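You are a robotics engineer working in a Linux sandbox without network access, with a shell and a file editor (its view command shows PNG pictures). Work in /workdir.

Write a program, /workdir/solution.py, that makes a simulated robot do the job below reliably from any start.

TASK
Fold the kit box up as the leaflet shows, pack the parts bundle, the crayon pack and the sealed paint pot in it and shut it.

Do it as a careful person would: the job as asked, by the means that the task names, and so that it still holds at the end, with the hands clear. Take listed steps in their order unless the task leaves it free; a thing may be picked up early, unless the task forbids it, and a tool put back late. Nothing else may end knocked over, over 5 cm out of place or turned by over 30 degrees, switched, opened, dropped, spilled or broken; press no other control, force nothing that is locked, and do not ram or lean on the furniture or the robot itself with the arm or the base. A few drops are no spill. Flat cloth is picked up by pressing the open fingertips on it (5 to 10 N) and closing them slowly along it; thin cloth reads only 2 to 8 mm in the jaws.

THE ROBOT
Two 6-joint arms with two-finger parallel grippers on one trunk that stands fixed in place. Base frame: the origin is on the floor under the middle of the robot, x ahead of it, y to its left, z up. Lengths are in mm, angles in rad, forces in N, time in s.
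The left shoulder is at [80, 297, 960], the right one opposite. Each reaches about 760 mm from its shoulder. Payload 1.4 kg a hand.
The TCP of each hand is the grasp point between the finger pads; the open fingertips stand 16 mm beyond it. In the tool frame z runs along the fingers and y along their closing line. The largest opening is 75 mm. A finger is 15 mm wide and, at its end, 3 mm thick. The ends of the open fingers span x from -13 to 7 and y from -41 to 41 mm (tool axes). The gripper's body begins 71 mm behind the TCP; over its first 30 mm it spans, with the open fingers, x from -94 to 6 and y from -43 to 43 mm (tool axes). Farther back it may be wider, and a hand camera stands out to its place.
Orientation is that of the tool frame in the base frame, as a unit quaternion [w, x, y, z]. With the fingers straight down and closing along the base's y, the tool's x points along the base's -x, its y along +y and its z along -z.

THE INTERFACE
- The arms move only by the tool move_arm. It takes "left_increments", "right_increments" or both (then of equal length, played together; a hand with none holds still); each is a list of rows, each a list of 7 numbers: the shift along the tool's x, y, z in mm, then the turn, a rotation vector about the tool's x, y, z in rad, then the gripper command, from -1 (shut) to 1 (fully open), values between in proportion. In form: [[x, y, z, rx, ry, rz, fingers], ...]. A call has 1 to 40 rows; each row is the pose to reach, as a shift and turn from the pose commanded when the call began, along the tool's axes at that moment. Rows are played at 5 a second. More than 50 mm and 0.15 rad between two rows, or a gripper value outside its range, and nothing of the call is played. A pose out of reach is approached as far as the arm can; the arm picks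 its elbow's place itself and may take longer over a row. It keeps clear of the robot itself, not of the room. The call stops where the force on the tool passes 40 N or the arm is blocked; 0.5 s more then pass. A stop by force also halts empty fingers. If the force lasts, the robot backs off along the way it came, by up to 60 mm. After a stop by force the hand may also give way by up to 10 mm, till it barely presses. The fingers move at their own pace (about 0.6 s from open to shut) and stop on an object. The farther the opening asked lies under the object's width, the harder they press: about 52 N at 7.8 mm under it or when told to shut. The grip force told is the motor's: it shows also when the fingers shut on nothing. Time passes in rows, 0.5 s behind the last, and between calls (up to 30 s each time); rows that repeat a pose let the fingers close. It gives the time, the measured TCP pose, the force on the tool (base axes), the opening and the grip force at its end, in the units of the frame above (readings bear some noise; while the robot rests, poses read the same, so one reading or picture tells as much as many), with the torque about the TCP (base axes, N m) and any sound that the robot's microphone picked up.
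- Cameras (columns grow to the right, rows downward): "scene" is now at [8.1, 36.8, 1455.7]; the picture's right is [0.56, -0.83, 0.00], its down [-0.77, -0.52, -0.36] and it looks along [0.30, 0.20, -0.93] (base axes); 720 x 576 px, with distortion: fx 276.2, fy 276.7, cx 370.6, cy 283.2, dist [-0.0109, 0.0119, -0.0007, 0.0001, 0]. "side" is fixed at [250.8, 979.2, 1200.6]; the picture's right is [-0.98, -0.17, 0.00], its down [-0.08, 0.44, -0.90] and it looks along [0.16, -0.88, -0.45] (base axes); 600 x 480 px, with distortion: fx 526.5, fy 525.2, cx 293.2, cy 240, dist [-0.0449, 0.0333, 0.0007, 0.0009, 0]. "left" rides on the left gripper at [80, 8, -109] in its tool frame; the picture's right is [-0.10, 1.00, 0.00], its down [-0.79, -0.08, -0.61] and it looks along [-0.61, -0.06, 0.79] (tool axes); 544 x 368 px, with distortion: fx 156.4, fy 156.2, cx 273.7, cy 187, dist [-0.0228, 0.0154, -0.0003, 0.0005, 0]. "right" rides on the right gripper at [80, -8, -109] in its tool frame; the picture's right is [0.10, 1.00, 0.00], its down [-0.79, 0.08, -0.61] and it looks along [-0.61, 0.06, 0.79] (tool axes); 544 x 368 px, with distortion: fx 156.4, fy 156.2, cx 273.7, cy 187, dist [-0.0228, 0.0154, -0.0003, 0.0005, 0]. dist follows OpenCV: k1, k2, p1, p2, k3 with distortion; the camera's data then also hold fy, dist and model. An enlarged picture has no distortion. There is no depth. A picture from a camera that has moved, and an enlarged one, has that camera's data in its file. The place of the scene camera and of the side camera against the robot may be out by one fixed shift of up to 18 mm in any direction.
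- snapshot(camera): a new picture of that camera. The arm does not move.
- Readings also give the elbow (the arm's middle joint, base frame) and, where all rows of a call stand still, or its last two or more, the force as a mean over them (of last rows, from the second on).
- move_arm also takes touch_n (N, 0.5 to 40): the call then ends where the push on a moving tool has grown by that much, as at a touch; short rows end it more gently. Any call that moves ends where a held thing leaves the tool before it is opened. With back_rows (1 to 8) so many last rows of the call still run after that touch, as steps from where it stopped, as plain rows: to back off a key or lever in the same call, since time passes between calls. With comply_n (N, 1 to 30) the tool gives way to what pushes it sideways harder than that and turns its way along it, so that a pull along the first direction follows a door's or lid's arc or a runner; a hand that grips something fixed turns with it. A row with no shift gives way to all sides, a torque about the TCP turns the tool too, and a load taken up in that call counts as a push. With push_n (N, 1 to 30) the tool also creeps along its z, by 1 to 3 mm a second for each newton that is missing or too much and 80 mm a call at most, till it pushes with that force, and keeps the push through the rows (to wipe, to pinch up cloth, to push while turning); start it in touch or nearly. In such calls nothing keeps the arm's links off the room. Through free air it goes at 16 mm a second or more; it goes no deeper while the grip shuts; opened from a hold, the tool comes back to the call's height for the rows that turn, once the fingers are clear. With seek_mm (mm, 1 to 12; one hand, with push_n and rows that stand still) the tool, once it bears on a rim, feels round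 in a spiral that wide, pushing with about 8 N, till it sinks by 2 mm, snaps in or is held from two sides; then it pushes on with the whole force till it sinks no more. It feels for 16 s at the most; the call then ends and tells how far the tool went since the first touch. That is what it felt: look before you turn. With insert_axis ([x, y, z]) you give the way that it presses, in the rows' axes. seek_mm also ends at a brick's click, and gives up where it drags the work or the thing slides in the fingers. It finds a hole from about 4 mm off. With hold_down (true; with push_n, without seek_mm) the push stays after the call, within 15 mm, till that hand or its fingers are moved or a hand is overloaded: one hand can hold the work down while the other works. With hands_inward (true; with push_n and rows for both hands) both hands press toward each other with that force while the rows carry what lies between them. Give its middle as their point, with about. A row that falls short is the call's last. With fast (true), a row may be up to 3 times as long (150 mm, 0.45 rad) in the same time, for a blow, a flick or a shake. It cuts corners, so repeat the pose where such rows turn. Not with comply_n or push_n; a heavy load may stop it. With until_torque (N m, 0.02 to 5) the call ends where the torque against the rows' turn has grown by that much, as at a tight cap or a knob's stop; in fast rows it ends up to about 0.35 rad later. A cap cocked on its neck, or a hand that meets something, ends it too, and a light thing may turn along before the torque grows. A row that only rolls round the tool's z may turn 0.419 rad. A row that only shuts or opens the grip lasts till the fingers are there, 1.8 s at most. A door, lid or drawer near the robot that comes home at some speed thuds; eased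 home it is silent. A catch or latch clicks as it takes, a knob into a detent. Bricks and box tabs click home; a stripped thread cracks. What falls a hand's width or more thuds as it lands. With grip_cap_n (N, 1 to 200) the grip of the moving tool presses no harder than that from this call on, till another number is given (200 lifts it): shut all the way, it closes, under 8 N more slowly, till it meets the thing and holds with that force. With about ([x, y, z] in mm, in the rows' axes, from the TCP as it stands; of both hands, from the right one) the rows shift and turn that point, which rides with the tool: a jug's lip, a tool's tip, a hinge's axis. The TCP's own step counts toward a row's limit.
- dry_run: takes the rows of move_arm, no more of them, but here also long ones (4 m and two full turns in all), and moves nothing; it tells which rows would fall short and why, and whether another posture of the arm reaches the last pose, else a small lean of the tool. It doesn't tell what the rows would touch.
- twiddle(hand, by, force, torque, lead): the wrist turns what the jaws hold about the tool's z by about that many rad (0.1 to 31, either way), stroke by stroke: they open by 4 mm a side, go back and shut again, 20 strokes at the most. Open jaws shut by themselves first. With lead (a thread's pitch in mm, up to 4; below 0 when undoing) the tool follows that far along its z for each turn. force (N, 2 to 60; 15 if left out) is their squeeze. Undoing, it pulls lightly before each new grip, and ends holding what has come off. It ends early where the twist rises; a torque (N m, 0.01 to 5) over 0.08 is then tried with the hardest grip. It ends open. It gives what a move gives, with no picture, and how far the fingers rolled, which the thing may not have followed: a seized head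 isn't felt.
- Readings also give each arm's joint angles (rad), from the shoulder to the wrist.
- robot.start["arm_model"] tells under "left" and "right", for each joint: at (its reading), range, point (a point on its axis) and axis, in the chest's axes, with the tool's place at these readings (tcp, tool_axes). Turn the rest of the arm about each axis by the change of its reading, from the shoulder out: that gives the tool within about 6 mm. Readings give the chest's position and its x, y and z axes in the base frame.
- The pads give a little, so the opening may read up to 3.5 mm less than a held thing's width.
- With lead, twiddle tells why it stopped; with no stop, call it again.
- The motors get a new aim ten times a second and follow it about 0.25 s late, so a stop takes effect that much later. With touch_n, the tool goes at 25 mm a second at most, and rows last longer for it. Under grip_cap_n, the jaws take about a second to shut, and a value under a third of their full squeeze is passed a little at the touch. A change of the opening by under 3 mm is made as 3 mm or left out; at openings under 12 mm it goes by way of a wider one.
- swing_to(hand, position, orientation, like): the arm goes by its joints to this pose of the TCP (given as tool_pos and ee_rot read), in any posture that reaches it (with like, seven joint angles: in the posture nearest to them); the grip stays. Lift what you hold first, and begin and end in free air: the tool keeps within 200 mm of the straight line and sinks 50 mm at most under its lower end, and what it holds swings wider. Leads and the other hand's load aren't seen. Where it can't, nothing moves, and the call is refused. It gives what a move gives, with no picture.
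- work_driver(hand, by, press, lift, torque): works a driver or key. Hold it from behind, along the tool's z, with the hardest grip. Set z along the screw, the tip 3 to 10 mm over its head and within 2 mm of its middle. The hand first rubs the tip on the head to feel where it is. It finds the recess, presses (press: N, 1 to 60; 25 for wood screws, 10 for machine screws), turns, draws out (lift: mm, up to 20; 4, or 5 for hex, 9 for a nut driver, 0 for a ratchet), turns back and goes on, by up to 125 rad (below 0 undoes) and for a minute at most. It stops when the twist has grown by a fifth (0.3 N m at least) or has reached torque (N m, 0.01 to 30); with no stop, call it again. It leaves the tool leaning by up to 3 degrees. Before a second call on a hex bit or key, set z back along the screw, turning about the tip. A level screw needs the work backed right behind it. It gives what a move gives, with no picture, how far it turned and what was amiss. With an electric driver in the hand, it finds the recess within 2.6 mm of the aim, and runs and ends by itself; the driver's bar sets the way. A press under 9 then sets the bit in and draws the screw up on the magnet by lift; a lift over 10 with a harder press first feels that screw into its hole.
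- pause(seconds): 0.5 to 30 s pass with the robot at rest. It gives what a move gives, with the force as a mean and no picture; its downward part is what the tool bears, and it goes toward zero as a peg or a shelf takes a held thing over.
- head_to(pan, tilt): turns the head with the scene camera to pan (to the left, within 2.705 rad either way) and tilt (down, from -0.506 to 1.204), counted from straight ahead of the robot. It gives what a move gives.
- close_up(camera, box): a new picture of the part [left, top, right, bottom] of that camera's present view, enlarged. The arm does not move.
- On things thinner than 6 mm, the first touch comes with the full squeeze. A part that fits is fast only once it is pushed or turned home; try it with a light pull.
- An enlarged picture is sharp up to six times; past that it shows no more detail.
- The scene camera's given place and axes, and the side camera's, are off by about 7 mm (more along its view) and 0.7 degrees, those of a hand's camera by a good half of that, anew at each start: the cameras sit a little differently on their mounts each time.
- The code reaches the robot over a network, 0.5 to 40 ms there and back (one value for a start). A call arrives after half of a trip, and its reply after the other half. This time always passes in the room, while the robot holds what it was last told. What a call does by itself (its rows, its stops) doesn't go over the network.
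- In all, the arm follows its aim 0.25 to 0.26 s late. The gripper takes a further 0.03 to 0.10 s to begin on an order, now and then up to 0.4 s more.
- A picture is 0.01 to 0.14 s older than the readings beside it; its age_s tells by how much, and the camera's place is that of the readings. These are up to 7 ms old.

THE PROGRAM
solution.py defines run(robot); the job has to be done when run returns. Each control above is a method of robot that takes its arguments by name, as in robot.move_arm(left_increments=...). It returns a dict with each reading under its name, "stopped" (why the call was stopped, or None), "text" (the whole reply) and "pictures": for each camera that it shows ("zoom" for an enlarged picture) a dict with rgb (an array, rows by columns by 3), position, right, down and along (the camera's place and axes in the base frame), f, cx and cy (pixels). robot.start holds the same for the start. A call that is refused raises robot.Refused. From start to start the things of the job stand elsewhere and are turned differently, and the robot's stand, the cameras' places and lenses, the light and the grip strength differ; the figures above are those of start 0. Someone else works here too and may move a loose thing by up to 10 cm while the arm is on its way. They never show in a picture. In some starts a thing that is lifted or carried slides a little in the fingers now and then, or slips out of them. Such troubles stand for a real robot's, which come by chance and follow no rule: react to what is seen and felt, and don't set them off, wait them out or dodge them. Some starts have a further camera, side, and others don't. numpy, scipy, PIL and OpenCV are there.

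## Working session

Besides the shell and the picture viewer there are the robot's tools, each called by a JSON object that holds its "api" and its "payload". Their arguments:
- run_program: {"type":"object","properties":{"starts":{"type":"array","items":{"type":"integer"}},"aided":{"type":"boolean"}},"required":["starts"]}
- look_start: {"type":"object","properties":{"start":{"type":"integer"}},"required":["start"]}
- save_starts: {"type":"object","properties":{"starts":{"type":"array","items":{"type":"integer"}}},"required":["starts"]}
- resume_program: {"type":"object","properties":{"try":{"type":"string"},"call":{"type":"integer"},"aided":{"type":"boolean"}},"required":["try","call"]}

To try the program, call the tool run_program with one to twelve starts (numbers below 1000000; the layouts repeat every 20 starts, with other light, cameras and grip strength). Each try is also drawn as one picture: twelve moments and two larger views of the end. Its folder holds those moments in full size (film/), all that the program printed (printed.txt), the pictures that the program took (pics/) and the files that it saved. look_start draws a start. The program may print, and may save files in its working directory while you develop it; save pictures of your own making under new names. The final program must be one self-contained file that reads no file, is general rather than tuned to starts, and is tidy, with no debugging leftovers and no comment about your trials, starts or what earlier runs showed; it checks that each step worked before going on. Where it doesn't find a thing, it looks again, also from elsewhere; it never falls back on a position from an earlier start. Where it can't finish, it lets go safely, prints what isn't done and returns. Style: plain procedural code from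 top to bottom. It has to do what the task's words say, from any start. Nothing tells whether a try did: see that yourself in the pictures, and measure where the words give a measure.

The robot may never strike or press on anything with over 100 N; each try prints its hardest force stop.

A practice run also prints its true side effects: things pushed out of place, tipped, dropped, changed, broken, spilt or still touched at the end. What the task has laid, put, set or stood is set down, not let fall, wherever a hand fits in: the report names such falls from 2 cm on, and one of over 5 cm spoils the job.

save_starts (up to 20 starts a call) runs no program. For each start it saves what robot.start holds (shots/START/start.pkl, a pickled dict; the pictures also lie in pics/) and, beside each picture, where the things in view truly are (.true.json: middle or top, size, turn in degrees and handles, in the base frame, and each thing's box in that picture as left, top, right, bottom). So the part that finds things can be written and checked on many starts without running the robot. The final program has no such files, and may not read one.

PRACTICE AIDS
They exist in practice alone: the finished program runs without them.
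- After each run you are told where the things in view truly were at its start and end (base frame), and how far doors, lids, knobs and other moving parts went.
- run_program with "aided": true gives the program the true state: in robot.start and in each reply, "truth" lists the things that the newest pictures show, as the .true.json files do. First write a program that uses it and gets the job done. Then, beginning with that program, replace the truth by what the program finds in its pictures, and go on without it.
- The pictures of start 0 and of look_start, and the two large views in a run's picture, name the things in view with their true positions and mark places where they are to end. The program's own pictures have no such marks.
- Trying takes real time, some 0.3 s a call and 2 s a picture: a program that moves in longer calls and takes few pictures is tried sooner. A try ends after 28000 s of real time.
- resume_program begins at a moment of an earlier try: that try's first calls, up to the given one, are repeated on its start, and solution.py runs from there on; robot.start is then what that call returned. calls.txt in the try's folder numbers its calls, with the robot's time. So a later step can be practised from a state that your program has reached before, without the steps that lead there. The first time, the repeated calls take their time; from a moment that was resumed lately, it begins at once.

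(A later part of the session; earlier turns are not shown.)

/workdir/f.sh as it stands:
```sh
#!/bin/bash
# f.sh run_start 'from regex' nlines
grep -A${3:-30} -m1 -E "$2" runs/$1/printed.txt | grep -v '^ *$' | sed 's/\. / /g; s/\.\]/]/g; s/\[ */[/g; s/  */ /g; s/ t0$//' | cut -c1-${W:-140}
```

```bash
cd /workdir; cat dev.py; ./f.sh 175_start124 'calib' 5 | head -5; cut -c1-170 runs/175_start124/printed.txt | head -70
```

```text
import pickle,sys,glob,time
from see import *
np.set_printoptions(precision=1,suppress=True,linewidth=170)
def truth(r=None): return {t['name'].replace('kit box ',''):t for t in (r or S['reply']).get('truth',[])}
SH={'left side':'LS','right side':'RS','left front ear':'LFE','right front ear':'RFE','front wall':'FW','wall top':'WT','inner wall':'IW','left back ear':'LBE','right back ear':'RBE','back wall':'BW','lid':'LID','left lid wing':'LW','right lid wing':'RW','lid flap':'FL','flap':'FL','left wing':'LW','right wing':'RW'}
def angles():
    t=truth(); b=t.get('kit box')
    la=S.setdefault('la',{}); ch=[k for k in SH if k in t and abs(t[k]['now']-la.get(k,0))>1.5]
    la.update({k:t[k]['now'] for k in ch})
    s=' '.join(f"{SH[k]}={t[k]['now']:.0f}" for k in ch)
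    if b:
        k=(b['centre'],b['yaw'],b['tilt'])
        if k!=S.get('lastb'): s+=" box %d,%d,%d %d t%s"%(*k[0],k[1],k[2])
        S['lastb']=k
    return s
class Count:
    def __init__(s,robot,n=0): s.robot=robot; s.n=n; s.start=robot.start; s.Refused=robot.Refused
    def __getattr__(s,k):
        f=getattr(s.robot,k)
        def g(**kw):
            s.n+=1; r=f(**kw)
            if 'truth' in r: S.setdefault('tr',{}).update(truth(r))
            return r
        return g
def keep(name='state'):
    S['n']=S['robot'].n; print('KEEP',name,'call',S['n'],'t',S['reply']['clock'],summary())
    pickle.dump({k:v for k,v in S.items() if k not in('robot','told')},open(f"k{S['n']}.pkl",'wb'))
def summary():
    t=S.get('tr',{}); b=t.get('kit box')
    return ' '.join(f"{SH[k]}={t[k]['now']:.0f}" for k in SH if k in t and abs(t[k]['now'])>3)+(' box %d,%d %d'%(*b['centre'][:2],b['yaw']) if b else '')
def restore(robot,f):
    a,b=f.split('/'); b='k'+b if b.isdigit() else b; S.update(pickle.load(open(glob.glob(f'/workdir/runs/{a}*/{b}.pkl')[0],'rb'))); S['robot']=Count(robot,S['n']); S['told']=told_
def say(h,tag='',point=TIP):
    r=S['reply']; R=to_box(*chain(h,true_joints(h))[:2])[1]
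    print(tag,h[0],where(h,point),'lean',np.degrees(np.arcsin(-R[:2,2])).round(0),'F',(S['box'][0].T@r[h+'_wrist_force']).round(0),'w%.1f'%r[h+'_width'],angles())
def pic(p=(0,0,20),half=110,cam='side'):
    if not S.get('pics') or cam not in S['cams']: return
    c=S['cams'][cam]; u,v=project(c,to_base(np.array(p,float),np.eye(3))[0]); H,W=c['rgb'].shape[:2]
    hv=half*H/W; u=np.clip(u,half,W-half); v=np.clip(v,hv,H-hv)
    return S['robot'].close_up(camera=cam,box=[int(u-half),int(v-hv),int(u+half),int(v+hv)])['pictures']['zoom']
def begin(robot):
    wake(Count(robot)); S['cams']=robot.start['pictures']; S['told']=told_
def overlay(cam,fit,k=2):
    R,t,ang,_=fit; view=carried(cam,R.T,-R.T@t)
    im=cv2.resize(cam['rgb'][...,::-1].copy(),None,fx=k,fy=k)
    n,p,w=silhouette(view,ang)
    for q in project(view,folded(n,p,ang)): cv2.circle(im,tuple(((q+.5)*k*16-8).astype(int).tolist()),16,(0,255,0),-1,cv2.LINE_AA,4)
    return im
def told_(hand,picture,free,guesses,fits):
    true={k.replace('lid wing','wing').replace('lid flap','flap'):v['now'] for k,v in S.get('tr',{}).items() if 'now' in v}
    R,t,ang,n=max(fits,key=lambda f:f[3]); b=S.get('tr',{}).get('kit box'); RB,tB=S['box']
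    pickle.dump(dict(cam=in_box_frame(hand,picture),prior=dict(S['angle']),free=free,guesses=guesses,true=true,fits=fits,box=S['box'],hand=hand,tb=b),open(f"look{S['robot'].n:03d}.pkl",'wb'))
    err=(RB.T@(tB+RB@t-[*b['centre'][:2],740]))[:2].round(0) if b else ''
    print(f"  look{S['robot'].n}",hand[0],[f[3] for f in fits],t[:2].round(0),'%.1f'%np.degrees(rotvec(R)[2]),'err',err,' '.join(f'{SH[k]}={ang[k]:.0f}/{true.get(k,np.nan):.0f}' for k in free))
def told_good(name,x,match,cam):
    tr=S.get('tr',{}); t=tr.get(name.replace('paint','sealed paint')); b=tr.get('kit box'); s=''
    if t and b:
        p=rot(-np.radians(b['yaw'])*Z)@(np.array(t['centre'])-[*b['centre'][:2],740]); s='true %s %d'%(p.round(),(t['yaw']-b['yaw'])%180)
    pickle.dump(dict(cam=cam,name=name,x=x,s=s),open(f"good{S['robot'].n:03d}{name[:2]+name[3]}.pkl",'wb'))
    print(f"  good{S['robot'].n}",name,x.round(),'%.2f'%match,s)
def tell(t):
    T=truth(); a=[T[k]['now'] for k in ('front wall','wall top','inner wall') if k in T]; r=S['reply']; s=''
    if len(a)==3:
        c=np.radians(np.cumsum(a)); L=np.array([37.2,6.7,37.4]); s='v%.1f drop%.2f'%(-81.5-L@np.cos(c),2.23-(L@np.sin(c)-1.35*abs(np.cos(c[2]))))
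    print('tab',t,'g%.0f w%.1f'%(r['right_grip_force'],r['right_width']),where('right',(6,0,16)),'Fz%.0f'%r['right_wrist_force'][2],a,s)
  cal r -4 [37.   4.   4.2] 0.0 [  79.5   -8.6 -105. ]
  cal r 13 [ 1.  -0.8  4.5] 0.0 [  79.5   -8.6 -105. ]
  cal r 112 [-29.6  10.4  16.2] 0.2 [  79.5   -8.6 -105. ]
  cal l 55 [-1.5  4.9 -1.8] 0.1 [  81.2    7.2 -112.1]
  cal l 59 [-0.2 -0.3 -0. ] 0.2 [  81.2    7.2 -112.1]
  cal l 70 [ 6.3 -0.7  3.8] 5.8 [  81.2    7.2 -112.1]
  cal l 69 [ 2.5  1.6 -2.2] 5.2 [  81.2    7.2 -112.1]
KEEP cal call 41 t 67.9  box 431,137 54
  look45 l [26, 25, 20] [4. 4.] 0.1 err [-1.  6.] RS=-1/0
pin l [89.8 -2.5  1.9] lean [3. 0.] F [-2.  3. 23.] w46.2  box 431,137,741 54 t0
squeezed l [90.7 -1.8  1.9] lean [3. 1.] F [ 2. -3. 20.] w40.2 
crease 24 l [87.4 -1.2 -0.4] lean [-23.   1.] F [ 2. -3. 20.] w29.1 
crease 36 l [87.7  1.3 -2.5] lean [-35.   0.] F [ 1. -2. 24.] w28.5 
up l [91.  -0.8 20.8] lean [-37.  -0.] F [ 1.  1. -3.] w30.0 
FAIL fold_side right the right side did not come off the table
KEEP fail call 54 t 100.8  box 431,137 54
  again [-3.8 -4.3  0.5] 172 -0.07182319479891115
  look66 l [27, 24, 5] [4. 5.] 0.2 err [-1.  7.] RS=0/0
pin l [90.7  1.1  1.6] lean [ 3. -0.] F [-1.  2. 23.] w45.9 
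squeezed l [89.3 -0.2  2.1] lean [3. 1.] F [ 2. -2. 21.] w39.6 
crease 24 l [87.9  2.3 -0.7] lean [-23.   0.] F [ 1. -3. 21.] w29.1  box 432,137,741 54 t0
crease 36 l [87.7  3.1 -2.2] lean [-35.  -0.] F [ 1. -0. 25.] w28.5 
up l [88.9  0.7 23.8] lean [-37.  -0.] F [ 1.  4. -2.] w30.0 
FAIL fold_side right the right side did not come off the table
KEEP fail call 74 t 140.3  box 432,137 54
  again [-4.  -4.8  0.3] 172 -0.1646312307775973
  look86 l [27, 24, 11] [4. 4.] 0.1 err [-1.  7.] RS=1/1
pin l [84.9  2.1  0.4] lean [ 3. -1.] F [-2.  3. 30.] w48.9 
squeezed l [84.6  2.9 -0. ] lean [ 3. -0.] F [ 2. -3. 29.] w43.8 
crease 8 l [84.9  3.7 -0.6] lean [-7. -0.] F [-1.  2. 29.] w30.6 
crease 14 l [83.   4.2 -1.8] lean [-13.  -0.] F [ 2. -1. 28.] w30.0 
up l [87.3 -0.7 21.6] lean [-15.   0.] F [ 1.  1. -3.] w30.9 
pin l [89.4  1.4  1.6] lean [ 3. -0.] F [ 1. -4. 22.] w45.9 
squeezed l [87.8  0.4  1.9] lean [3. 0.] F [-0.  1. 21.] w42.0 
crease 24 l [87.   2.  -0.1] lean [-22.  -0.] F [ 1. -3. 22.] w28.5 
crease 36 l [85.8  3.7 -2.6] lean [-35.  -0.] F [ 2. -2. 25.] w27.9 
up l [90.5 -1.6 23.4] lean [-37.   0.] F [ 0.  0. -3.] w29.4 
FAIL fold_side right the right side did not come off the table
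KEEP fail call 105 t 215.2  box 432,137 54
  again [-3.6 -4.8  0.1] 168 -0.029762906678143887
  look117 l [27, 24, 9] [5. 5.] 0.2 err [-0.  7.] RS=1/0
pin l [90.2 -0.8  1.5] lean [3. 0.] F [-1.  2. 22.] w46.5 
squeezed l [89.2 -1.7  2. ] lean [3. 1.] F [ 1.  1. 22.] w40.2  box 432,138,741 54 t0
crease 24 l [87.3 -0.4  0. ] lean [-22.   1.] F [ 2. -6. 19.] w29.7 
crease 36 l [87.1  0.1 -1.9] lean [-35.   0.] F [ 2.  1. 25.] w28.8 
up l [90.3 -1.6 23.4] lean [-37.   0.] F [ 2. -3. -2.] w30.3 
FAIL fold_side right the right side did not come off the table
KEEP fail call 126 t 260.7  box 432,138 54
  again [-4.2 -4.5  0.2] 166 -0.1801181974549004
  look138 l [27, 24, 18] [2. 4.] -0.1 err [-3.  6.] RS=1/1
pin l [87.9  0.3 -0. ] lean [3. 0.] F [ 1. -2. 31.] w49.5 
squeezed l [85.7 -0.7 -0.2] lean [3. 0.] F [ 2. -2. 29.] w45.0 
crease 8 l [85.  -0.2 -0.5] lean [-7.  0.] F [ 1. -3. 29.] w30.6 
crease 14 l [83.7  0.1 -1.4] lean [-13.   1.] F [ 1. -3. 27.] w30.3 
up l [86.1 -0.9 24.8] lean [-15.   0.] F [-2.  8. -0.] w30.9 
pin l [89.5  0.4  2.4] lean [3. 0.] F [ 1. -1. 23.] w45.9 
squeezed l [89.3  0.2  1.9] lean [3. 1.] F [ 1.  2. 21.] w42.0 
crease 24 l [88.1  0.9  0.4] lean [-22.   0.] F [ 2. -4. 19.] w29.1 
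crease 36 l [86.8  3.7 -2.6] lean [-35.  -0.] F [ 3. -2. 23.] w28.5 
up l [89.6 -1.3 22.8] lean [-37.   0.] F [ 1. -2. -2.] w29.7 
FAIL fold_side right the right side did not come off the table
KEEP fail call 157 t 335.4  box 432,138 54
  again [-2.3 -4.3  0.3] 168 0.04253415812535747
  look169 l [27, 24, 3] [3. 5.] -0.0 err [-2.  6.] RS=0/0
pin l [86.2  1.4  0.6] lean [ 3. -1.] F [-2.  4. 31.] w48.9 
squeezed l [85.   1.9  0.1] lean [ 3. -0.] F [ 2. -3. 28.] w44.7 
crease 8 l [85.9  3.9 -0.8] lean [-6. -0.] F [ 1. -4. 27.] w29.4 
crease 14 l [83.4  3.1 -1. ] lean [-13.   0.] F [ 2. -2. 27.] w28.8 
up l [86.4 -0.4 21.8] lean [-15.   0.] F [ 1. -1. -3.] w29.7 
pin l [89.7 -0.8  1.7] lean [ 3. -0.] F [-2.  3. 23.] w45.9 
```

```bash
cd /workdir; sed -n 330,690p job.py
```

```text
    """The left hand holds the left side upright, for where a side leans out, its ear stands in the way of the wall's top."""
    slant = best(*roll_stages()[0])
    take_wall("left", upright(slant, -8), back=58)
    follow("left", upright(slant, 0, 6), upright(slant, 1, 12)); say("left", "upright")


def roll_fresh():
    """The right hand's inner finger pushes the wall up and rolls its top over, the other one follows outside the wall."""
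    follow("right", by_tip(-140, 41, pace=12), by_tip(-123, 51, 1), by_tip(-105, 62, 2), by_tip(-84, 66, 3.5, 0.5, wait=4)); say("right", "wall up %.0f r%.0f" % about_top())
    angle, radius = about_top()
    if abs(angle) < 25:
        shift_box(np.eye(3), radius * np.sin(np.radians(angle)) * Y)
    for _ in range(3):
        creased = roll(55, 16, 0.65, 13)
        # A hard push makes the ears give way: they must spring back before the top comes down on them.
        follow("right", round_top(25 * creased, 1.5, wait=3)); say("right", "breather %.0f r%.0f" % about_top())
        if creased and roll(92, 22, 0.93, 9):
            return
    raise Stuck("the wall's top does not fold over the ears")


def roll_curled():
    """Where the wall's top has been rolled before, the outer finger pushes the wall up while the inner one is over its top."""
    follow("right", *[by_tip(v, z, push, 0, 31, 35, wait=push) for v, z, push in ((-125, 40, 0), (-95, 42, 1), (-70, 45, 2), (-54, 46, 5))]); say("right", "curled %.0f r%.0f" % about_top())
    shift_box(np.eye(3), np.clip(where("right", (6, -width("right") / 2, 16))[1] + 83, -12, 12) * Y)
    follow("right", by_tip(-53, 30, 4, 7, 29, wait=2)); say("right", "down %.0f r%.0f" % about_top())


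def tab_stage():
    return at_front((15, -79, 52, 0), (15, -76, 9, -6), (15, -79, 3, 0), (15, -79, 22, -22))


def astride(z, w, lean=0, force=0, v=0, **more):
    """The right hand's leg with a finger on each side of the front wall, pressing down with that force."""
    return step([15, v - 79, z], facing(lean, best(*tab_stage())), w, CORNER, (0, 0, -force), **more)


def rock(out=None, opening=0):
    """Shut on the double wall while leaning out, the hand leans in, which shears the inner wall down."""
    try:
        if opening:
            follow("right", astride(20, 0, -18, pace=10), astride(20, opening, -12, wait=2), astride(20, opening, out, pace=10)); tell("regrip")
        if out is not None:
            follow("right", astride(20, 0, out, 0 if opening else 3, pace=10, wait=3)); tell("out")
        follow("right", astride(22, 0, -13, 11, pace=8, wait=2), astride(22, 0, -22, 11, pace=8, wait=2)); tell("in")
    except Stuck:
        S["firmness"] *= 0.9


def drive_tabs():
    """The closing jaws take the inner wall round and drive its edge across the base; rocking takes the tabs into their slots."""
    for wide, force in ((34, 5), (28, 8), (28, 12), (32, 12), (28, 14)):
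        follow("right", *[astride(15, w, w - 27, force, w / 2 - 2, pace=6, wait=1) for w in range(wide, 18, -4)], grip_cap_n=200); tell("round")
        if where("right", CORNER)[2] < (19 if force < 12 else 23):
            for w in (16, 12, 8, 0):
                follow("right", astride(15, w, -8, 6, w / 4, pace=6, wait=1)); tell(f"w{w}")
            if width("right") < 12:
                break
    for way in ((), (4,), (4, 13), (10,), (8, 13), (0, 13), (12, 13)):
        if not S["clicks"] and width("right") > 6:
            rock(*way)
    if not S["clicks"]:
        raise Stuck("the front wall's tabs did not click")
    rock(6, 18)
    rock(6, 18)
    follow("right", astride(20, 0, -18, pace=10), astride(20, 22, -12, wait=2), astride(22, 22), astride(62, 22)); tell("off")


def roll_over():
    hold_side()
    (roll_curled if S["angle"].get("wall top", 0) > 35 else roll_fresh)()
    S["angle"].update({"wall top": 57, "inner wall": 25})
    follow("right", by_tip(-54, 28, 1, 8, 34, wait=12)); say("right", "held %.0f r%.0f" % about_top())
    if not 85 < about_top()[0] < 140:
        raise Stuck("the wall's top did not come down")
    let_go("left", 40, 58)
    park("left")


def stand_front():
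    arrange(*front_stages(), *roll_stages())
    S["aside"] = best(*roll_stages()[1])
    if "front wall" in S["angle"]:
        return travel("right", by_tip(-165, 36), 110)
    take_wall("left", tipped(0), back=58)
    raise_front(best(*front_stages()[1]))
    S["angle"].update({"front wall": 48, "right side": 87})
    keep("raised")
    follow("right", by_tip(-88, 62, 3, w=0, wait=10, pace=12), by_tip(-125, 50, w=0, pace=15), by_tip(-162, 38, pace=15))
    let_go("left", 40, 58)


def fold_front():
    if not S["clicks"]:
        stand_front()
        roll_over()
        keep("rolled")
        drive_tabs()
    S["angle"].update({"front wall": 89, "wall top": 90, "inner wall": 89, "left front ear": 90, "right front ear": 90,
                       "left side": 89, "right side": 89})
    find_again()


def by_wall(grip, tilt, push=0, turn=None, **more):
    """The left hand's leg that tips the tray, held by its right side, about the back wall's hinge."""
    (v, lean), (R, t) = grip, tray_pose(tilt)
    return step(R @ [94, v, 14] + t, axes(90, lean + (tilt if turn is None else turn), 90), 0, push=(0, 0, -push), **more)


def back_stage():
    return "left", {grip: [backed(by_wall(grip, 0), 42)] + [by_wall(grip, tilt) for tilt in (0, 45, 70, 93)]
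                    for grip in ((0, -20), (-20, -10), (20, -27), (-10, -15), (-20, -20), (0, -30), (35, -33))}


def raise_back():
    """The tray is stood on its back wall, which creases that hinge, and set down where the lid has room to rise."""
    arrange(back_stage())
    grip = best(*back_stage())
    take_wall("left", by_wall(grip, 0))
    follow("left", *[by_wall(grip, tilt, push, pace=18) for tilt, push in ((15, 3), (30, 4), (45, 5), (60, 7), (78, 9), (93, 9))]); say("left", "tipped")
    follow("left", by_wall(grip, 93, 9, wait=25), by_wall(grip, 70, 3), by_wall(grip, 46)); say("left", "back")
    S["angle"].update({"back wall": 42, "lid": 8})
    down = [by_wall(grip, tilt, 2, turn=28 - grip[1], pace=12) for tilt in (34, 20, 8, 0)]
    found = best_place(push_stages(CREASING), ("left", {0: [by_wall(grip, 46), down[-1], backed(down[-1], 45)]}),
                       {**S["angle"], "back wall": 0, "lid": 0}, [(-132, 260), (-85, 308)])
    if found:
        carry("left", found[0])
    follow("left", *down, grip_cap_n=6); say("left", "down")
    let_go("left", 40)
    if survey("back wall", "lid", guesses=(5,)) < 22:
        raise Stuck("the back wall does not stay up")


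def survey(*free, guesses=()):
    """The left hand looks at the box and its raised lid."""
    travel("left", step([-30, 50, 225], axes(180, 10, 180), 50), 225)
    return look("left", *free, guesses=guesses)


def opened():
    """The angle at which back wall and lid together stand."""
    return S["angle"]["back wall"] + S["angle"]["lid"]


def on_lid(total, radius):
    """A point of the lid's outside, when back wall and lid together stand at that angle."""
    wall = min(total - 10, 90)
    R, t = panel_pose("lid", {"back wall": wall, "lid": total - wall})
    return R @ [0, 118.5 + radius, 0] + t


# How far out the lid's top edge is, and the fingertip's way from upright on: the angle, its distance from the hinge, the lean.
CREASING = (183, ((112, 140, 0), (124, 105, 8), (136, 90, 16), (147, 90, 22)))
SHUTTING = (154.6, ((112, 110, 0), (120, 80, 8), (128, 60, 15), (140, 58, 20), (150, 58, 24), (158, 58, 26)))
LID_CREASED = {"back wall": 47, "lid": 26}
AJAR = ((48, 52), (30, 30), (58, 70), (65, 88))


def push_legs(way):
    """The left hand pushes the lid over: by its top edge till it is past upright, then by a fingertip on its face."""
    (top, path), R = way, lambda lean: axes(180, lean, 90)
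    legs = [step(on_lid(total, top), R(-8), 75, (0, -43.4, -4), pace=14) for total in np.linspace(opened(), 102, 5)]
    return ([dict(legs[0], p=legs[0]["p"] + 28 * Y)] + legs
            + [step(on_lid(total, radius), R(lean), 75, (0, -40.8, 16), (0, -1, -1), pace=10) for total, radius, lean in path])


def push_stages(way):
    return ("left", {0: push_legs(way)[::2]}), at_front((0, -100, 45, 25), (0, -87, 22, 25), (0, -62, 46, 9))


def push_lid(way):
    """With the right hand's shut fingers before the front wall, so that the box can't slide, push the lid over."""
    arrange(*push_stages(way))
    free_front()
    R = facing(25, best(*push_stages(way)[1]))
    travel("right", step([0, -100, 45], R, 0, NOSE), 62)
    follow("right", step([0, -92, 22], R, 0, NOSE, pace=10), step([0, -84, 22], R, 0, NOSE, pace=5)); say("right", "stop", NOSE)
    legs = push_legs(way)
    travel("left", legs[0], way[0] + 50); say("left", "behind", legs[0]["point"])
    follow("left", *legs[1:]); say("left", f"pushed {legs[-1]['p']}", legs[-1]["point"])
    pic((0, 0, 70), 130)
    return legs


def crease_lid():
    legs = push_lid(CREASING)
    follow("left", dict(legs[-1], wait=20), *[dict(leg, pace=22) for leg in legs[-2:1:-1]]); say("left", "back")
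    S["angle"].update(LID_CREASED)
    survey("lid", "back wall", guesses=(8, 45))
    if opened() < 55:
        raise Stuck("the lid does not stay up")


def on_panel(name, grip, angles, **more):
    """The leg that brings the fingertips to a grip (place and axes on the flat blank), with the hinges at these angles."""
    R, t = panel_pose(name, {**S["angle"], **angles})
    return step(R @ grip[0] + t, R @ grip[1], 0, **more)


def wing_leg(which, slant, angle, radius=24.6, **more):
    out = 1 if which == "right" else -1
    grip = [out * (89.4 + radius), 246, CARD / 2], rot(-out * np.radians(slant) * Z) @ np.column_stack([-out * X, -out * Z, -Y])
    return dict(on_panel(which + " wing", grip, {which + " wing": angle}), **more)


def wing_stage(which):
    return "left", {slant: [wing_leg(which, slant, angle) for angle in (0, 55, 110, 172)]
                    + [backed(wing_leg(which, slant, angle), 45) for angle in (0, 94)] for slant in (12, 6, 18, 0)}


def fold_wing(which, radius=24.6):
    """The wing is pinched from the lid's top and rolled far over, so that it springs back to square."""
    name = which + " wing"
    arrange(wing_stage(which))
    hold_front()
    angle = survey(name, "lid", "back wall", guesses=(5, 50, 85) if S["failures"] else ())
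    start, slant = angle if angle > 25 else 0, best(*wing_stage(which))
    leg = lambda angle, **more: wing_leg(which, slant, angle, radius, **more)
    travel("left", backed(leg(80), 45, opening=50), 225)
    look("left", "lid", "back wall")
    follow("left", backed(leg((start + 80) / 2), 45), backed(leg(start), 45, wait=1))
    pinch("left", leg(start))
    pic((0, 100, 110), 130)
    follow("left", *map(leg, np.linspace(start, 171, 9))); say("left", "rolled")
    follow("left", leg(171, wait=25))
    held = width("left") > 0.8
    follow("left", *map(leg, (145, 128, 110, 94)))
    let_go("left", 22, 50)
    S["angle"][name] = 90
    if not held:
        raise Stuck(f"the {name} slipped out of the fingers")


def flap_legs(slant, u):
    """The flap is folded while the lid is laid back, for the hand can't lean far enough forward."""
    grip = [u, 286, CARD / 2], rot(np.radians(slant) * Z) @ np.column_stack([-X, -Z, -Y])
    return [on_panel("flap", grip, {"flap": angle, "back wall": S["angle"]["back wall"] - part * (opened() - 30)})
            for angle, part in ((0, 0), (30, 0.3), (60, 0.6), (90, 0.9), (115, 1), (90, 0.9), (66, 0.6), (62, 0.35))]


def flap_stage():
    return "left", {way: legs[:5] + [backed(legs[0], 42), backed(legs[-1], 42)]
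                    for way in ((0, 0), (15, 20), (30, 40), (45, 45)) for legs in [flap_legs(*way)]}


def fold_flap():
    arrange(flap_stage())
    hold_front()
    survey("lid", "back wall", "left wing", "right wing")
    way = best(*flap_stage())
    legs = flap_legs(*way)
    travel("left", backed(legs[0], 42, opening=50), 225)
    pinch("left", legs[0])
    follow("left", *legs[1:4], dict(legs[4], wait=10)); say("left", f"most {way}")
    pic((0, 100, 110), 130)
    follow("left", *legs[5:])
    let_go("left", 30, 42)
    S["angle"].update({"flap": 60, "back wall": S["angle"]["back wall"] - 0.35 * (opened() - 30)})
    if survey("flap", "lid", "back wall", "left wing", "right wing", guesses=(10,)) < 35:
        raise Stuck("the flap does not stay folded")


def over_hinge(total, push, **more):
    """The left hand's leg that has one fingertip on the lid and the other behind the back wall."""
    spot, lean = on_lid(total, 58), np.interp(total, [158, 180], [28, 24])
    w = (84 - spot[1]) / np.cos(np.radians(lean)) - 3.3
    return step(spot, axes(180, lean, 90), w, (0, -w / 2 - 3.3, 16), push, **more)


def shut():
    """The left hand brings the lid down, and a finger of the right hand tucks the flap in behind the front wall."""
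    survey("lid", "back wall", guesses=AJAR if S["failures"] else ())
    if opened() > 172:
        return
    if S["failures"] and opened() < 120:
        fold_wing("right", 23)
        fold_wing("left", 23)
    push_lid(SHUTTING)
    keep("ajar")
    aside = best(*push_stages(SHUTTING)[1])
    front, rear = lambda: where("left", (0, -width("left") / 2 - 3.3, 16)), lambda: where("left", (0, width("left") / 2, 16))
    shift = lambda: (rear() - [0, 82.85, 0]) * Y
    leg = lambda v, z, push=0, lean=9: step([0, v, z], facing(lean, aside), 0, NOSE, (0, push, 0), pace=6)
    lower = guide("left", [over_hinge(158, (0, -1, -2), pace=5)], 0, 4, 3)
    follow("right", dict(leg(-104, 30, 0, 20), pace=25), leg(-104, 60))
    extra = guide("right", [leg(-86, 58, 1), leg(-74, 50, 3)], 0, 3, 1, shift)
    for v in (-64, -60, -56):
        extra = guide("right", [leg(v, 47, 6)], extra, 3.5, 2, shift)
        pic((0, -30, 50), 110)
        guide("left", [over_hinge(176, (0, -4, -11), pace=3, wait=3)], lower, 3, 2)
        pic((0, -30, 50), 110)
        if front()[2] < 46:
            break
        guide("left", [over_hinge(160, (0, -1, -2), pace=3)], lower, 4, 2)
    follow("right", dict(leg(-100, 50), pace=25))
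    guide("left", [over_hinge(182, (0, -2, -14), pace=3, wait=10)], lower, 3, 2)
    down = front()[2] < 46
    follow("left", dict(over_hinge(181, (0, 0, -4)), opening=75, point=np.array([0, -40.8, 16]), wait=2))
    move("left", where("left") + [0, 60, 90], pace=15); say("left", "off")
    park("right")
    S["angle"].update({"back wall": 88, "lid": 93, "flap": 85})
    survey("lid", "back wall", guesses=AJAR)
    if opened() < 168 or not down:
        raise Stuck("the lid does not stay shut")


def back_off():
    """Both hands let go of what they touch and draw back."""
    S["holds"] = False
    for hand in HANDS:
        anchor(hand)
        leg = aimed(hand)
        if leg["p"][2] < 230 and np.abs(S["goal"][hand][1:] - DRAWN_IN).max() > 0.15:
            swing(hand, S["goal"][hand], S["goal"][hand], opening=max(width(hand), 30))
            swing(hand, eased(hand, backed(leg, 45), backed(leg, 45)["p"][2]))


def attempt(job, *details, tries=4):
    """Do one step. Where its check fails, find the box anew and try again."""
    S["firmness"] = 1.0
    for S["failures"] in range(tries):
        try:
            if S["failures"]:
                back_off()
                find_again()
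            return job(*details)
        except (Stuck, S["robot"].Refused) as trouble:
            print("FAIL", job.__name__, details[:2] if job != fold_side else details[0], str(trouble)[:90]); keep("fail")  #dev
            if S["failures"] == tries - 1 or S.get("once"):
                raise
            S["firmness"] *= 0.9 if re.search("force|blocked", str(trouble)) else 1


def fold_tray():
    later = [ear_stage("left", "front"), ear_stage("right", "front"), *front_stages(), *roll_stages()]
    attempt(fold_side, "right", [], tries=8)
    attempt(fold_side, "left", later, tries=8)
    keep("sides")
    attempt(fold_ear, "left", "front", later[1:])
    attempt(fold_ear, "right", "front", later[2:])
    keep("ears")
    attempt(fold_front)
    keep("front")


def fold_back():
    attempt(fold_ear, "left", "back", [ear_stage("right", "back"), back_stage()])
    attempt(fold_ear, "right", "back", [back_stage()])
    keep("backears")
    attempt(raise_back)
    keep("up")


def fold_lid():
    attempt(crease_lid)
    keep("creased")
    attempt(fold_wing, "right")
    attempt(fold_wing, "left")
    keep("wings")
    attempt(fold_flap)
    keep("flap")
```

```bash
cd /workdir; sed -n '/^def in_box_frame/,$p' see.py; head -30 runs/175_start124/printed.txt | head -0; ls runs/175_start124 | head -50 | tr '\n' ' '
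```

```text
def in_box_frame(hand, cam):
    p, R = to_box(*chain(hand, true_joints(hand))[:2])
    return carried(cam, R, p)


def find_eye(hand):
    """Place the hand's camera against the fingers, from the open fingertips seen over the card."""
    cam = hand_picture(hand, [194, 122, 354, 230])
    half = S["reply"][hand + "_width"] / 2 + 0.85
    tips, seen = np.array([[5, -half, 16], [5, half, 16]]), []
    along, across = np.meshgrid(np.arange(-18, 16, 0.125), np.arange(-16, 16, 0.125), indexing="ij")
    for tip in tips:
        at = project(cam, tip)
        up = unit(at - project(cam, tip + [0, np.sign(tip[1]) * 1.5, -15])) * cam["f"] / 145
        side = np.array([-up[1], up[0]])
        grid = at + along[..., None] * up + across[..., None] * side
        patch = map_coordinates(cam["rgb"][..., 0].astype(np.float32), [grid[..., 1], grid[..., 0]], order=1)
        patch = cv2.GaussianBlur(patch, (0, 0), 1.5)
        dark = (patch < np.percentile(patch, [3, 70]).mean()).astype(np.uint8)
        count, labels = cv2.connectedComponents(cv2.morphologyEx(dark, cv2.MORPH_OPEN, np.ones((9, 9))))
        finger = labels == 1 + np.argmax(np.bincount(labels[:16].ravel(), minlength=count + 1)[1:])
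        top = np.nonzero(finger.any(axis=1))[0].max(initial=12)
        middle = np.nonzero(finger[top - 10:top - 4])[1].mean()
        seen.append(at + along[top, 0] * up + (middle * 0.125 - 16) * side)
    fit = least_squares(lambda d: (project(cam, tips - d) - seen).ravel(), np.zeros(3))
    if np.abs(fit.fun).max() * 145 / cam["f"] < 1.2 and np.abs(fit.x).max() < 16:
        S["eye"][hand] = cam["position"] + fit.x


def silhouette(cam, angles):
    """Points on the box's outline as this camera sees it: their panels, flat places and edge directions."""
    mask = np.zeros(cam["rgb"].shape[:2], np.uint8)
    names, places, ways = [], [], []
    for name, (_, _, _, outline) in PANELS.items():
        R, t = panel_pose(name, angles)
        eye, flat, ring = R.T @ (cam["position"] - t), np.pad(outline, ((0, 0), (0, 1))), []
        for a, b in zip(flat, np.roll(flat, -1, axis=0)):
            length, across = np.linalg.norm(b - a), np.cross(b - a, Z)
            rim_shows = across @ (eye - a) * (across @ (a - flat.mean(axis=0))) > 0
            a, b = np.array([a, b]) + CARD * Z * ((eye[2] > 0) != rim_shows)
            ring += list(np.linspace(a, b, int(length / 20) + 2))
            for s in np.linspace(3, length - 3, int(length / 6)) if length > 12 else []:
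                names.append(name), places.append(a + (b - a) * s / length), ways.append((b - a) / length)
        cv2.fillPoly(mask, [np.clip(project(cam, np.array(ring) @ R.T + t), -4000, 4000).round().astype(np.int32)], 1)
    names, places, ways = np.array(names), np.array(places), np.array(ways)
    points = folded(names, places, angles)
    at = project(cam, points)
    way = project(cam, folded(names, places + ways, angles)) - at
    normal = way[:, ::-1] * [1, -1] / np.maximum(np.linalg.norm(way, axis=1, keepdims=True), 1e-6)
    reach = 2 + 3 * cam["f"] / np.linalg.norm(points - cam["position"], axis=1, keepdims=True)
    ahead, behind = (map_coordinates(mask, (at + s * reach * normal).T[::-1], order=0, cval=1) for s in (1, -1))
    keep = (ahead != behind) & ((points - cam["position"]) @ cam["along"] > 30)
    return names[keep], places[keep], (ways * np.where(ahead, -1, 1)[:, None])[keep]


def folded(names, places, angles):
    points = np.empty_like(places)
    for name in set(names):
        R, t = panel_pose(name, angles)
        points[names == name] = places[names == name] @ R.T + t
    return points


def fit_box(cam, angles, unknown=(), doubt=(1.2, 0.008)):
    """Fit the box's outline to the edges of the card in a picture; folded hinges may be a little off, unknown ones far,
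    and the camera's height and tilt by `doubt`.

    Gives the box's turn and shift, its hinge angles, and a count of the outline's points that lie on an edge."""
    picture = cv2.GaussianBlur(cam["rgb"].astype(np.float32), (0, 0), 0.7)
    brown = cv2.morphologyEx(picture[..., 0] - picture[..., 2], cv2.MORPH_CLOSE, np.ones((5, 5)))
    free = [name for name in PANELS if name in unknown or angles.get(name, 0)]
    x = np.zeros(6 + len(free))
    spread = np.array([40, 40, *doubt, doubt[1], 0.2] + [0.3 if name in unknown else 0.04 for name in free])

    def state(x):
        R = rot(x[3:6])
        return carried(cam, R.T, -R.T @ x[:3]), {**angles, **{n: angles.get(n, 0) + np.degrees(a) for n, a in zip(free, x[6:])}}

    def pixels(x, places):
        view, now = state(x)
        return project(view, folded(names, places, now))

    for reach in (24, 12, 6, 3, 2):
        view, now = state(x)
        names, places, ways = silhouette(view, now)
        if len(names) < 8:
            return rot(x[3:6]), x[:3], now, 0
        at = pixels(x, places)
        way = pixels(x, places + ways) - at
        normal = way[:, ::-1] * [1, -1] / np.linalg.norm(way, axis=1, keepdims=True)
        scale = cam["f"] / ((folded(names, places, now) - view["position"]) @ view["along"])
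        half = max(3, int(reach * np.median(scale)))
        steps = np.arange(-half - 2, half + 2.1, 0.5)
        profile = map_coordinates(brown, (at[:, None] + normal[:, None] * steps[:, None]).T[::-1], order=1, cval=np.nan).T
        drop, steps = np.nan_to_num(profile[:, :-4] - profile[:, 4:]), steps[2:-2]
        best = np.clip(np.argmax(drop * (1 - 0.3 * np.abs(steps) / half), axis=1), 1, len(steps) - 2)
        before, peak, after = (drop[np.arange(len(best)), best + k] for k in (-1, 0, 1))
        fine = np.clip(0.25 * (before - after) / np.minimum(before - 2 * peak + after, -1e-6), -0.5, 0.5)
        edge = at + normal * (steps[best] + fine)[:, None]
        for _ in range(4):
            at = pixels(x, places)
            miss = ((edge - at) * normal).sum(axis=1)
            slope = np.array([((pixels(x + d, places) - at) * normal).sum(axis=1) * 1e4 for d in np.eye(len(x)) * 1e-4]).T
            weight = (peak > 22) / (1 + (miss / (scale * max(0.6, reach / 3))) ** 2) ** 2 / max(1.0, reach / 3) ** 2
            stiff = np.diag(spread ** -2.0)
            x = x + np.linalg.solve(slope.T @ (slope * weight[:, None]) + stiff, slope.T @ (weight * miss) - stiff @ x)
    good = (peak > 22) & (np.abs(miss) < np.maximum(scale, 0.8))
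    crowd = (np.linalg.norm(at[:, None] - at, axis=2) < 7 * scale[:, None]).sum(axis=1)
    share = np.minimum(1, 3 / crowd) * np.isfinite(profile).all(axis=1)
    return rot(x[3:6]), x[:3], state(x)[1], int(share @ np.where(good, 1, -0.25))


def top_view(cam, centre, half, height, cell):
    """The picture as seen from straight above on the plane at that height: rows along u, columns along v."""
    u, v = np.meshgrid(*[c + np.arange(-half, half, cell) for c in centre[:2]], indexing="ij")
    at = project(cam, np.stack([u, v, np.full(u.shape, height)], axis=-1)).astype(np.float32)
    return cv2.remap(cam["rgb"], at[..., 0], at[..., 1], cv2.INTER_LINEAR)


def tints(rgb):
    """Red over green, green over blue, and brightness, as logarithms."""
    r, g, b = np.log(cv2.GaussianBlur(rgb.astype(np.float32), (0, 0), 0.8) + 8).transpose(2, 0, 1)
    return np.stack([r - g, g - b, g], axis=-1)


def colours(cam, centre, half, height=0.0, cell=1, dimmest=0.1):
    """Which cells of the top view have each of the colours, judged against the table's blue, as is the dimmest white."""
    whole = tints(cam["rgb"]).reshape(-1, 3)
    lit = whole[whole[:, 2] >= np.percentile(whole[:, 2], 70) - 1]
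    warmth = lit[:, 0] + lit[:, 1]
    tint = tints(top_view(cam, centre, half, height, cell)) - np.median(lit[warmth < np.percentile(warmth, 3) + 0.13], axis=0)
    nearest = np.linalg.norm(tint[..., None, :2] - list(TINTS.values()), axis=-1).argmin(axis=-1)
    return {name: (nearest == k) & (tint[..., 2] > (dimmest if name == "white" else -1.0)) for k, name in enumerate(TINTS)}


def corners(angles):
    """Each panel's corners, with the box folded to these angles."""
    return [np.pad(outline, ((0, 0), (0, 1))) @ R.T + t for name, (_, _, _, outline) in PANELS.items()
            for R, t in [panel_pose(name, angles)]]


def search_box(cam, angles, within, turns):
    """The turn and shift with which the box's outline best parts card from table, and how well it does."""
    half = 360
    seen = colours(cam, np.zeros(3), half + within, cell=CELL)
    image = np.float32(seen["card"]) - (seen["table"] | seen["board"])
    eye, band, found = cam["position"], np.ones((7, 7)), []
    for turn in np.radians(turns):
        mask = np.zeros((2 * half // CELL,) * 2, np.float32)
        for points in corners(angles):
            points = points @ rot(turn * Z).T
            flat = eye[:2] + (points - eye)[:, :2] * eye[2] / np.maximum(eye[2] - points[:, 2:], 0.3 * eye[2])
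            cv2.fillPoly(mask, [((flat[:, ::-1] + half) / CELL).round().astype(np.int32)], 1)
        match = cv2.matchTemplate(image, 2 * mask - cv2.erode(mask, band) - cv2.dilate(mask, band), cv2.TM_CCORR)
        found.append((match.max(), turn, *(np.array(np.unravel_index(match.argmax(), match.shape)) * CELL - within)))
    score, turn, u, v = max(found)
    return rot(turn * Z), np.array([u, v, 0.0]), score


def find_box(cam, angles, free=(), **more):
    """Fit the box where it is believed to be, and also where its colour is, in case it has been moved."""
    fit = fit_box(cam, angles, free, **more)
    R0, t0, _ = search_box(cam, angles, 120, range(-36, 37, 6))
    if np.linalg.norm(t0 - fit[1]) + 150 * np.linalg.norm(rotvec(R0.T @ fit[0])) > 18:
        R, t, found, count = fit_box(carried(cam, R0.T, -R0.T @ t0), angles, free, **more)
        if count > 1.15 * fit[3] + 5:
            return R0 @ R, t0 + R0 @ t, found, count
    return fit


def shift_box(R, t):
    RB, tB = S["box"]
    S["box"] = (RB @ rot(Z * rotvec(R)[2]), tB + RB @ (t * [1, 1, 0]))


def look(hand, *free, guesses=()):
    """Bring the box's place and these hinges' angles up to date from the hand's camera. Gives the first one's angle.
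    The fit also starts from each guess at the first angle or angles."""
    picture = hand_picture(hand)
    R, t, angles, count = find_box(in_box_frame(hand, picture), S["angle"], free)
    fits = [(R, t, angles, count)]
    for guess in guesses:
        guess = {**S["angle"], **dict(zip(free, np.atleast_1d(guess)))}
        R1, t1, angles, count = fit_box(carried(in_box_frame(hand, picture), R.T, -R.T @ t), guess, free)
        fits.append((R @ R1, t + R @ t1, angles, count - 3))
    R, t, angles, count = max(fits, key=lambda fit: fit[3])
    told(hand, picture, free, guesses, fits)  #dev
    if count >= (5 if free and np.linalg.norm(t[:2]) < 12 else 15):
        shift_box(R, t)
        S["angle"] = angles
    elif free or np.linalg.norm(t[:2]) > 25 and not S["failures"]:
        raise Stuck("the box is not to be seen")
    return angles[free[0]] if free else None


def approach(hand, leg, height, *free, guesses=()):
    """Travel to that leg and look at the box, which may have been moved meanwhile."""
    travel(hand, leg, height)
    before = place()
    angle = look(hand, *free, guesses=guesses)
    if np.linalg.norm((place() - before) * [1, 1, 2]) > 30:
        raise Stuck("the box has moved")
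    return angle


def scene_picture(box=None):
    """A picture of the head's camera, with the camera's data in the box's frame."""
    robot = S["robot"]
    cam = robot.close_up(camera="scene", box=box)["pictures"]["zoom"] if box else robot.snapshot(camera="scene")["pictures"]["scene"]
    return in_scene_frame(cam)


def in_scene_frame(cam):
    RB, tB = S["box"]
    return carried(carried(cam, *S["head error"]), RB.T, -RB.T @ tB)


def spot_box():
    """With both arms parked, the head's camera finds the box anywhere before the robot. Gives the picture, and the
    box's pose as seen in it."""
    for hand in HANDS:
        park(hand)
    for pan in (0.15, 0.7, -0.4):
        S["reply"] = S["robot"].head_to(pan=pan, tilt=1.05)
        raw = S["robot"].snapshot(camera="scene")["pictures"]["scene"]
        S["box"] = (np.eye(3), np.array([400, 120, TABLE]))
        shift_box(*search_box(in_scene_frame(raw), S["angle"], 320, range(0, 360, 5))[:2])
        R, t, _, count = fit_box(in_scene_frame(raw), S["angle"], doubt=HEAD_DOUBT)
        pose = to_base(t, R)
        shift_box(R, t)
        if count >= 40:
            return raw, pose
    raise Stuck("the box is not to be seen")


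def find_again():
    """With both arms parked, the head's camera finds the box near its last place."""
    for hand in HANDS:
        park(hand)
    S["reply"] = S["robot"].head_to(pan=0.15, tilt=1.05)
    cam = scene_picture()
    R0, t0, _ = search_box(cam, S["angle"], 200, range(-60, 61, 4))
    R, t, _, count = fit_box(carried(cam, R0.T, -R0.T @ t0), S["angle"], doubt=(4, 0.008))
    print("  again", t0 + R0 @ t, count, np.degrees(rotvec(R0 @ R)[2]))  #dev
    if count >= 20:
        shift_box(R0 @ R, t0 + R0 @ t)


def map_table(raw):
    """Maps of the table: the distance to the leaflet and the board of goods, and the distance inside its edge."""
    seen = colours(carried(carried(raw, *S["head error"]), np.eye(3), -TABLE * Z), np.array([500, 0]), 700, cell=CELL)
    blank = np.zeros(seen["table"].shape, np.uint8)
    for points in corners({}):
        cv2.fillPoly(blank, [cells(S["box"][1] + points @ S["box"][0].T)[:, ::-1].round().astype(np.int32)], 1)
    blank[:int(cells(np.array([215, 0]))[0])] = 1
    blank = cv2.dilate(blank, np.ones((3, 3))) > 0
    things = np.uint8((seen["white"] | seen["board"] | seen["yellow"]) & ~blank)
    things = cv2.morphologyEx(cv2.morphologyEx(things, cv2.MORPH_OPEN, np.ones((3, 3))), cv2.MORPH_CLOSE, np.ones((9, 9)))
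    table = cv2.morphologyEx(things | seen["table"] | blank, cv2.MORPH_CLOSE, np.ones((5, 5)))
    depth = lambda mask: CELL * (cv2.distanceTransform(mask, cv2.DIST_L2, 5) - cv2.distanceTransform(1 - mask, cv2.DIST_L2, 5))
    S.update(clear=-depth(things), table=depth(table))


def cells(points):
    return (points[..., :2] - [-200, -700]) / CELL


def lookup(name, points):
    """A map's values at these points of the base frame."""
    return map_coordinates(S[name], np.moveaxis(cells(points), -1, 0), order=1, mode="nearest")


def fit_arms(looks, box):
    """The joints' offsets and the box's place that explain where the cameras saw the tools."""
    def misses(x):
        RB, rows = rot(Z * x[3]) @ box[0], []
        for hand, q, p, R in looks:
            p1, R1 = chain(hand, q + x[4:].reshape(2, 6)[HANDS.index(hand)])[:2]
            rows += [p1 - box[1] - x[:3] - RB @ p, 150 * rotvec(R1 @ (RB @ R).T)]
        return np.concatenate(rows + [x[:4] / [12, 12, 3, 0.03], x[4:] / np.tile([0.025, 0.03, 0.03, 0.04, 0.04, 0.06], 2)])

    fit = least_squares(misses, np.zeros(16), loss="soft_l1", f_scale=2.0)
    S["box"] = (rot(Z * fit.x[3]) @ box[0], box[1] + fit.x[:3])
    for hand, offset in zip(HANDS, fit.x[4:].reshape(2, 6)):
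        S["goal"][hand] = S["goal"][hand] + offset - S["offset"][hand]
        S["offset"][hand] = offset
    return np.abs(fit.fun[:-16]).max()


def calibrate():
    """Both hands look at the flat blank from several postures, which tells how arms and cameras differ from their readings."""
    S["head error"] = (np.eye(3), np.zeros(3))
    spot_box()
    box, looks, miss = S["box"], [], 0
    views = {"right": (((0, 0, 45), 0, 0, 0), ((-40, 40, 50), -50, 10, 60), ((0, -40, 45), 50, 10, -60)),
             "left": (((0, 0, 45), 0, 0, 0), ((-30, -30, 45), 60, 22, 150), ((40, -30, 45), -60, 22, -90),
                      ((10, 20, 50), -10, 25, 0))}
    for hand in ("right", "left"):
        for p, turn, lean, way in views[hand]:
            back, far = toward_shoulder(hand, p)
            R = rot(np.radians(lean) * heading(back + way + 90)) @ axes(back + turn, np.clip((far - 420) / 4, 0, 35), back)
            leg = step(p + max(0, far - 565) * heading(back), R, 75)
            if hand not in S["eye"] or not any(seen[0] == hand for seen in looks):
                travel(hand, leg)
            elif margins(hand, {0: [leg]}, place()[None]).min() > 0:
                follow(hand, dict(leg, wait=1))
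            if hand not in S["eye"]:
                find_eye(hand)
            R, t, _, count = find_box(in_box_frame(hand, hand_picture(hand)), {}, doubt=(7.5, 0.05))
            if count >= 50 and hand in S["eye"]:
                tcp, tool = to_box(*chain(hand, true_joints(hand))[:2])
                looks.append((hand, read_joints(hand), R.T @ (tcp - t), R.T @ tool))
                miss = fit_arms(looks, box)
            else:
                shift_box(R, t)
            print("  cal", hand[0], count, t, "%.1f" % miss, S["eye"].get(hand))  #dev
        park(hand)
    true = S["box"]
    raw, (t, R) = spot_box()
    if len(looks) < 5 or miss > 8 or np.linalg.norm(S["box"][1] - box[1]) + 150 * np.linalg.norm(rotvec(box[0].T @ S["box"][0])) > 10:
        raise Stuck("the looks at the blank don't agree")
    S["head error"], S["box"] = (true[0] @ R.T, true[1] - true[0] @ R.T @ t), true
    map_table(raw)


def place():
    """The box's x, y and heading (degrees)."""
    return np.array([*S["box"][1][:2], np.degrees(rotvec(S["box"][0])[2])])


def frames(places):
    return rot(np.radians(places[:, 2:]) * Z), np.column_stack([places[:, :2], np.full(len(places), S["box"][1][2])])


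def margins(hand, options, places):
    """For each option's legs and each place of the box: the least room to the joints' limits, the robot's shelf and the
    things on the table (rad, or 100 mm)."""
    (RB, tB), rooms = frames(places), []
    for legs in options.values():
        R = RB[:, None] @ [leg["R"] for leg in legs]
        tips = tB[:, None] + [leg["p"] for leg in legs] @ RB.swapaxes(1, 2)
        p = tips - np.einsum("nmij,mj->nmi", R, [leg["point"] for leg in legs])
        balls = p[:, :, None] + HAND_BALLS[:, :3] @ R.swapaxes(2, 3)
        gap = (np.hypot(*np.maximum(balls[..., ::2] - SHELF, 0).T).T - HAND_BALLS[:, 3]).min(axis=2)
        gap += [2 * leg["push"][2] for leg in legs]
        if "clear" in S:
            gap = np.minimum(gap, lookup("clear", tips) + 0.6 * (tips[..., 2] - TABLE) - 8)
        rooms.append(np.minimum(solve(hand, p, R)[1], gap / 100).min(axis=1))
    return np.array(rooms)
calls.txt film film.png k105.pkl k126.pkl k157.pkl k188.pkl k217.pkl k236.pkl k41.pkl k54.pkl k74.pkl look045.pkl look066.pkl look086.pkl look117.pkl look138.pkl look169.pkl look200.pkl look229.pkl pics printed.txt solution.py 
```

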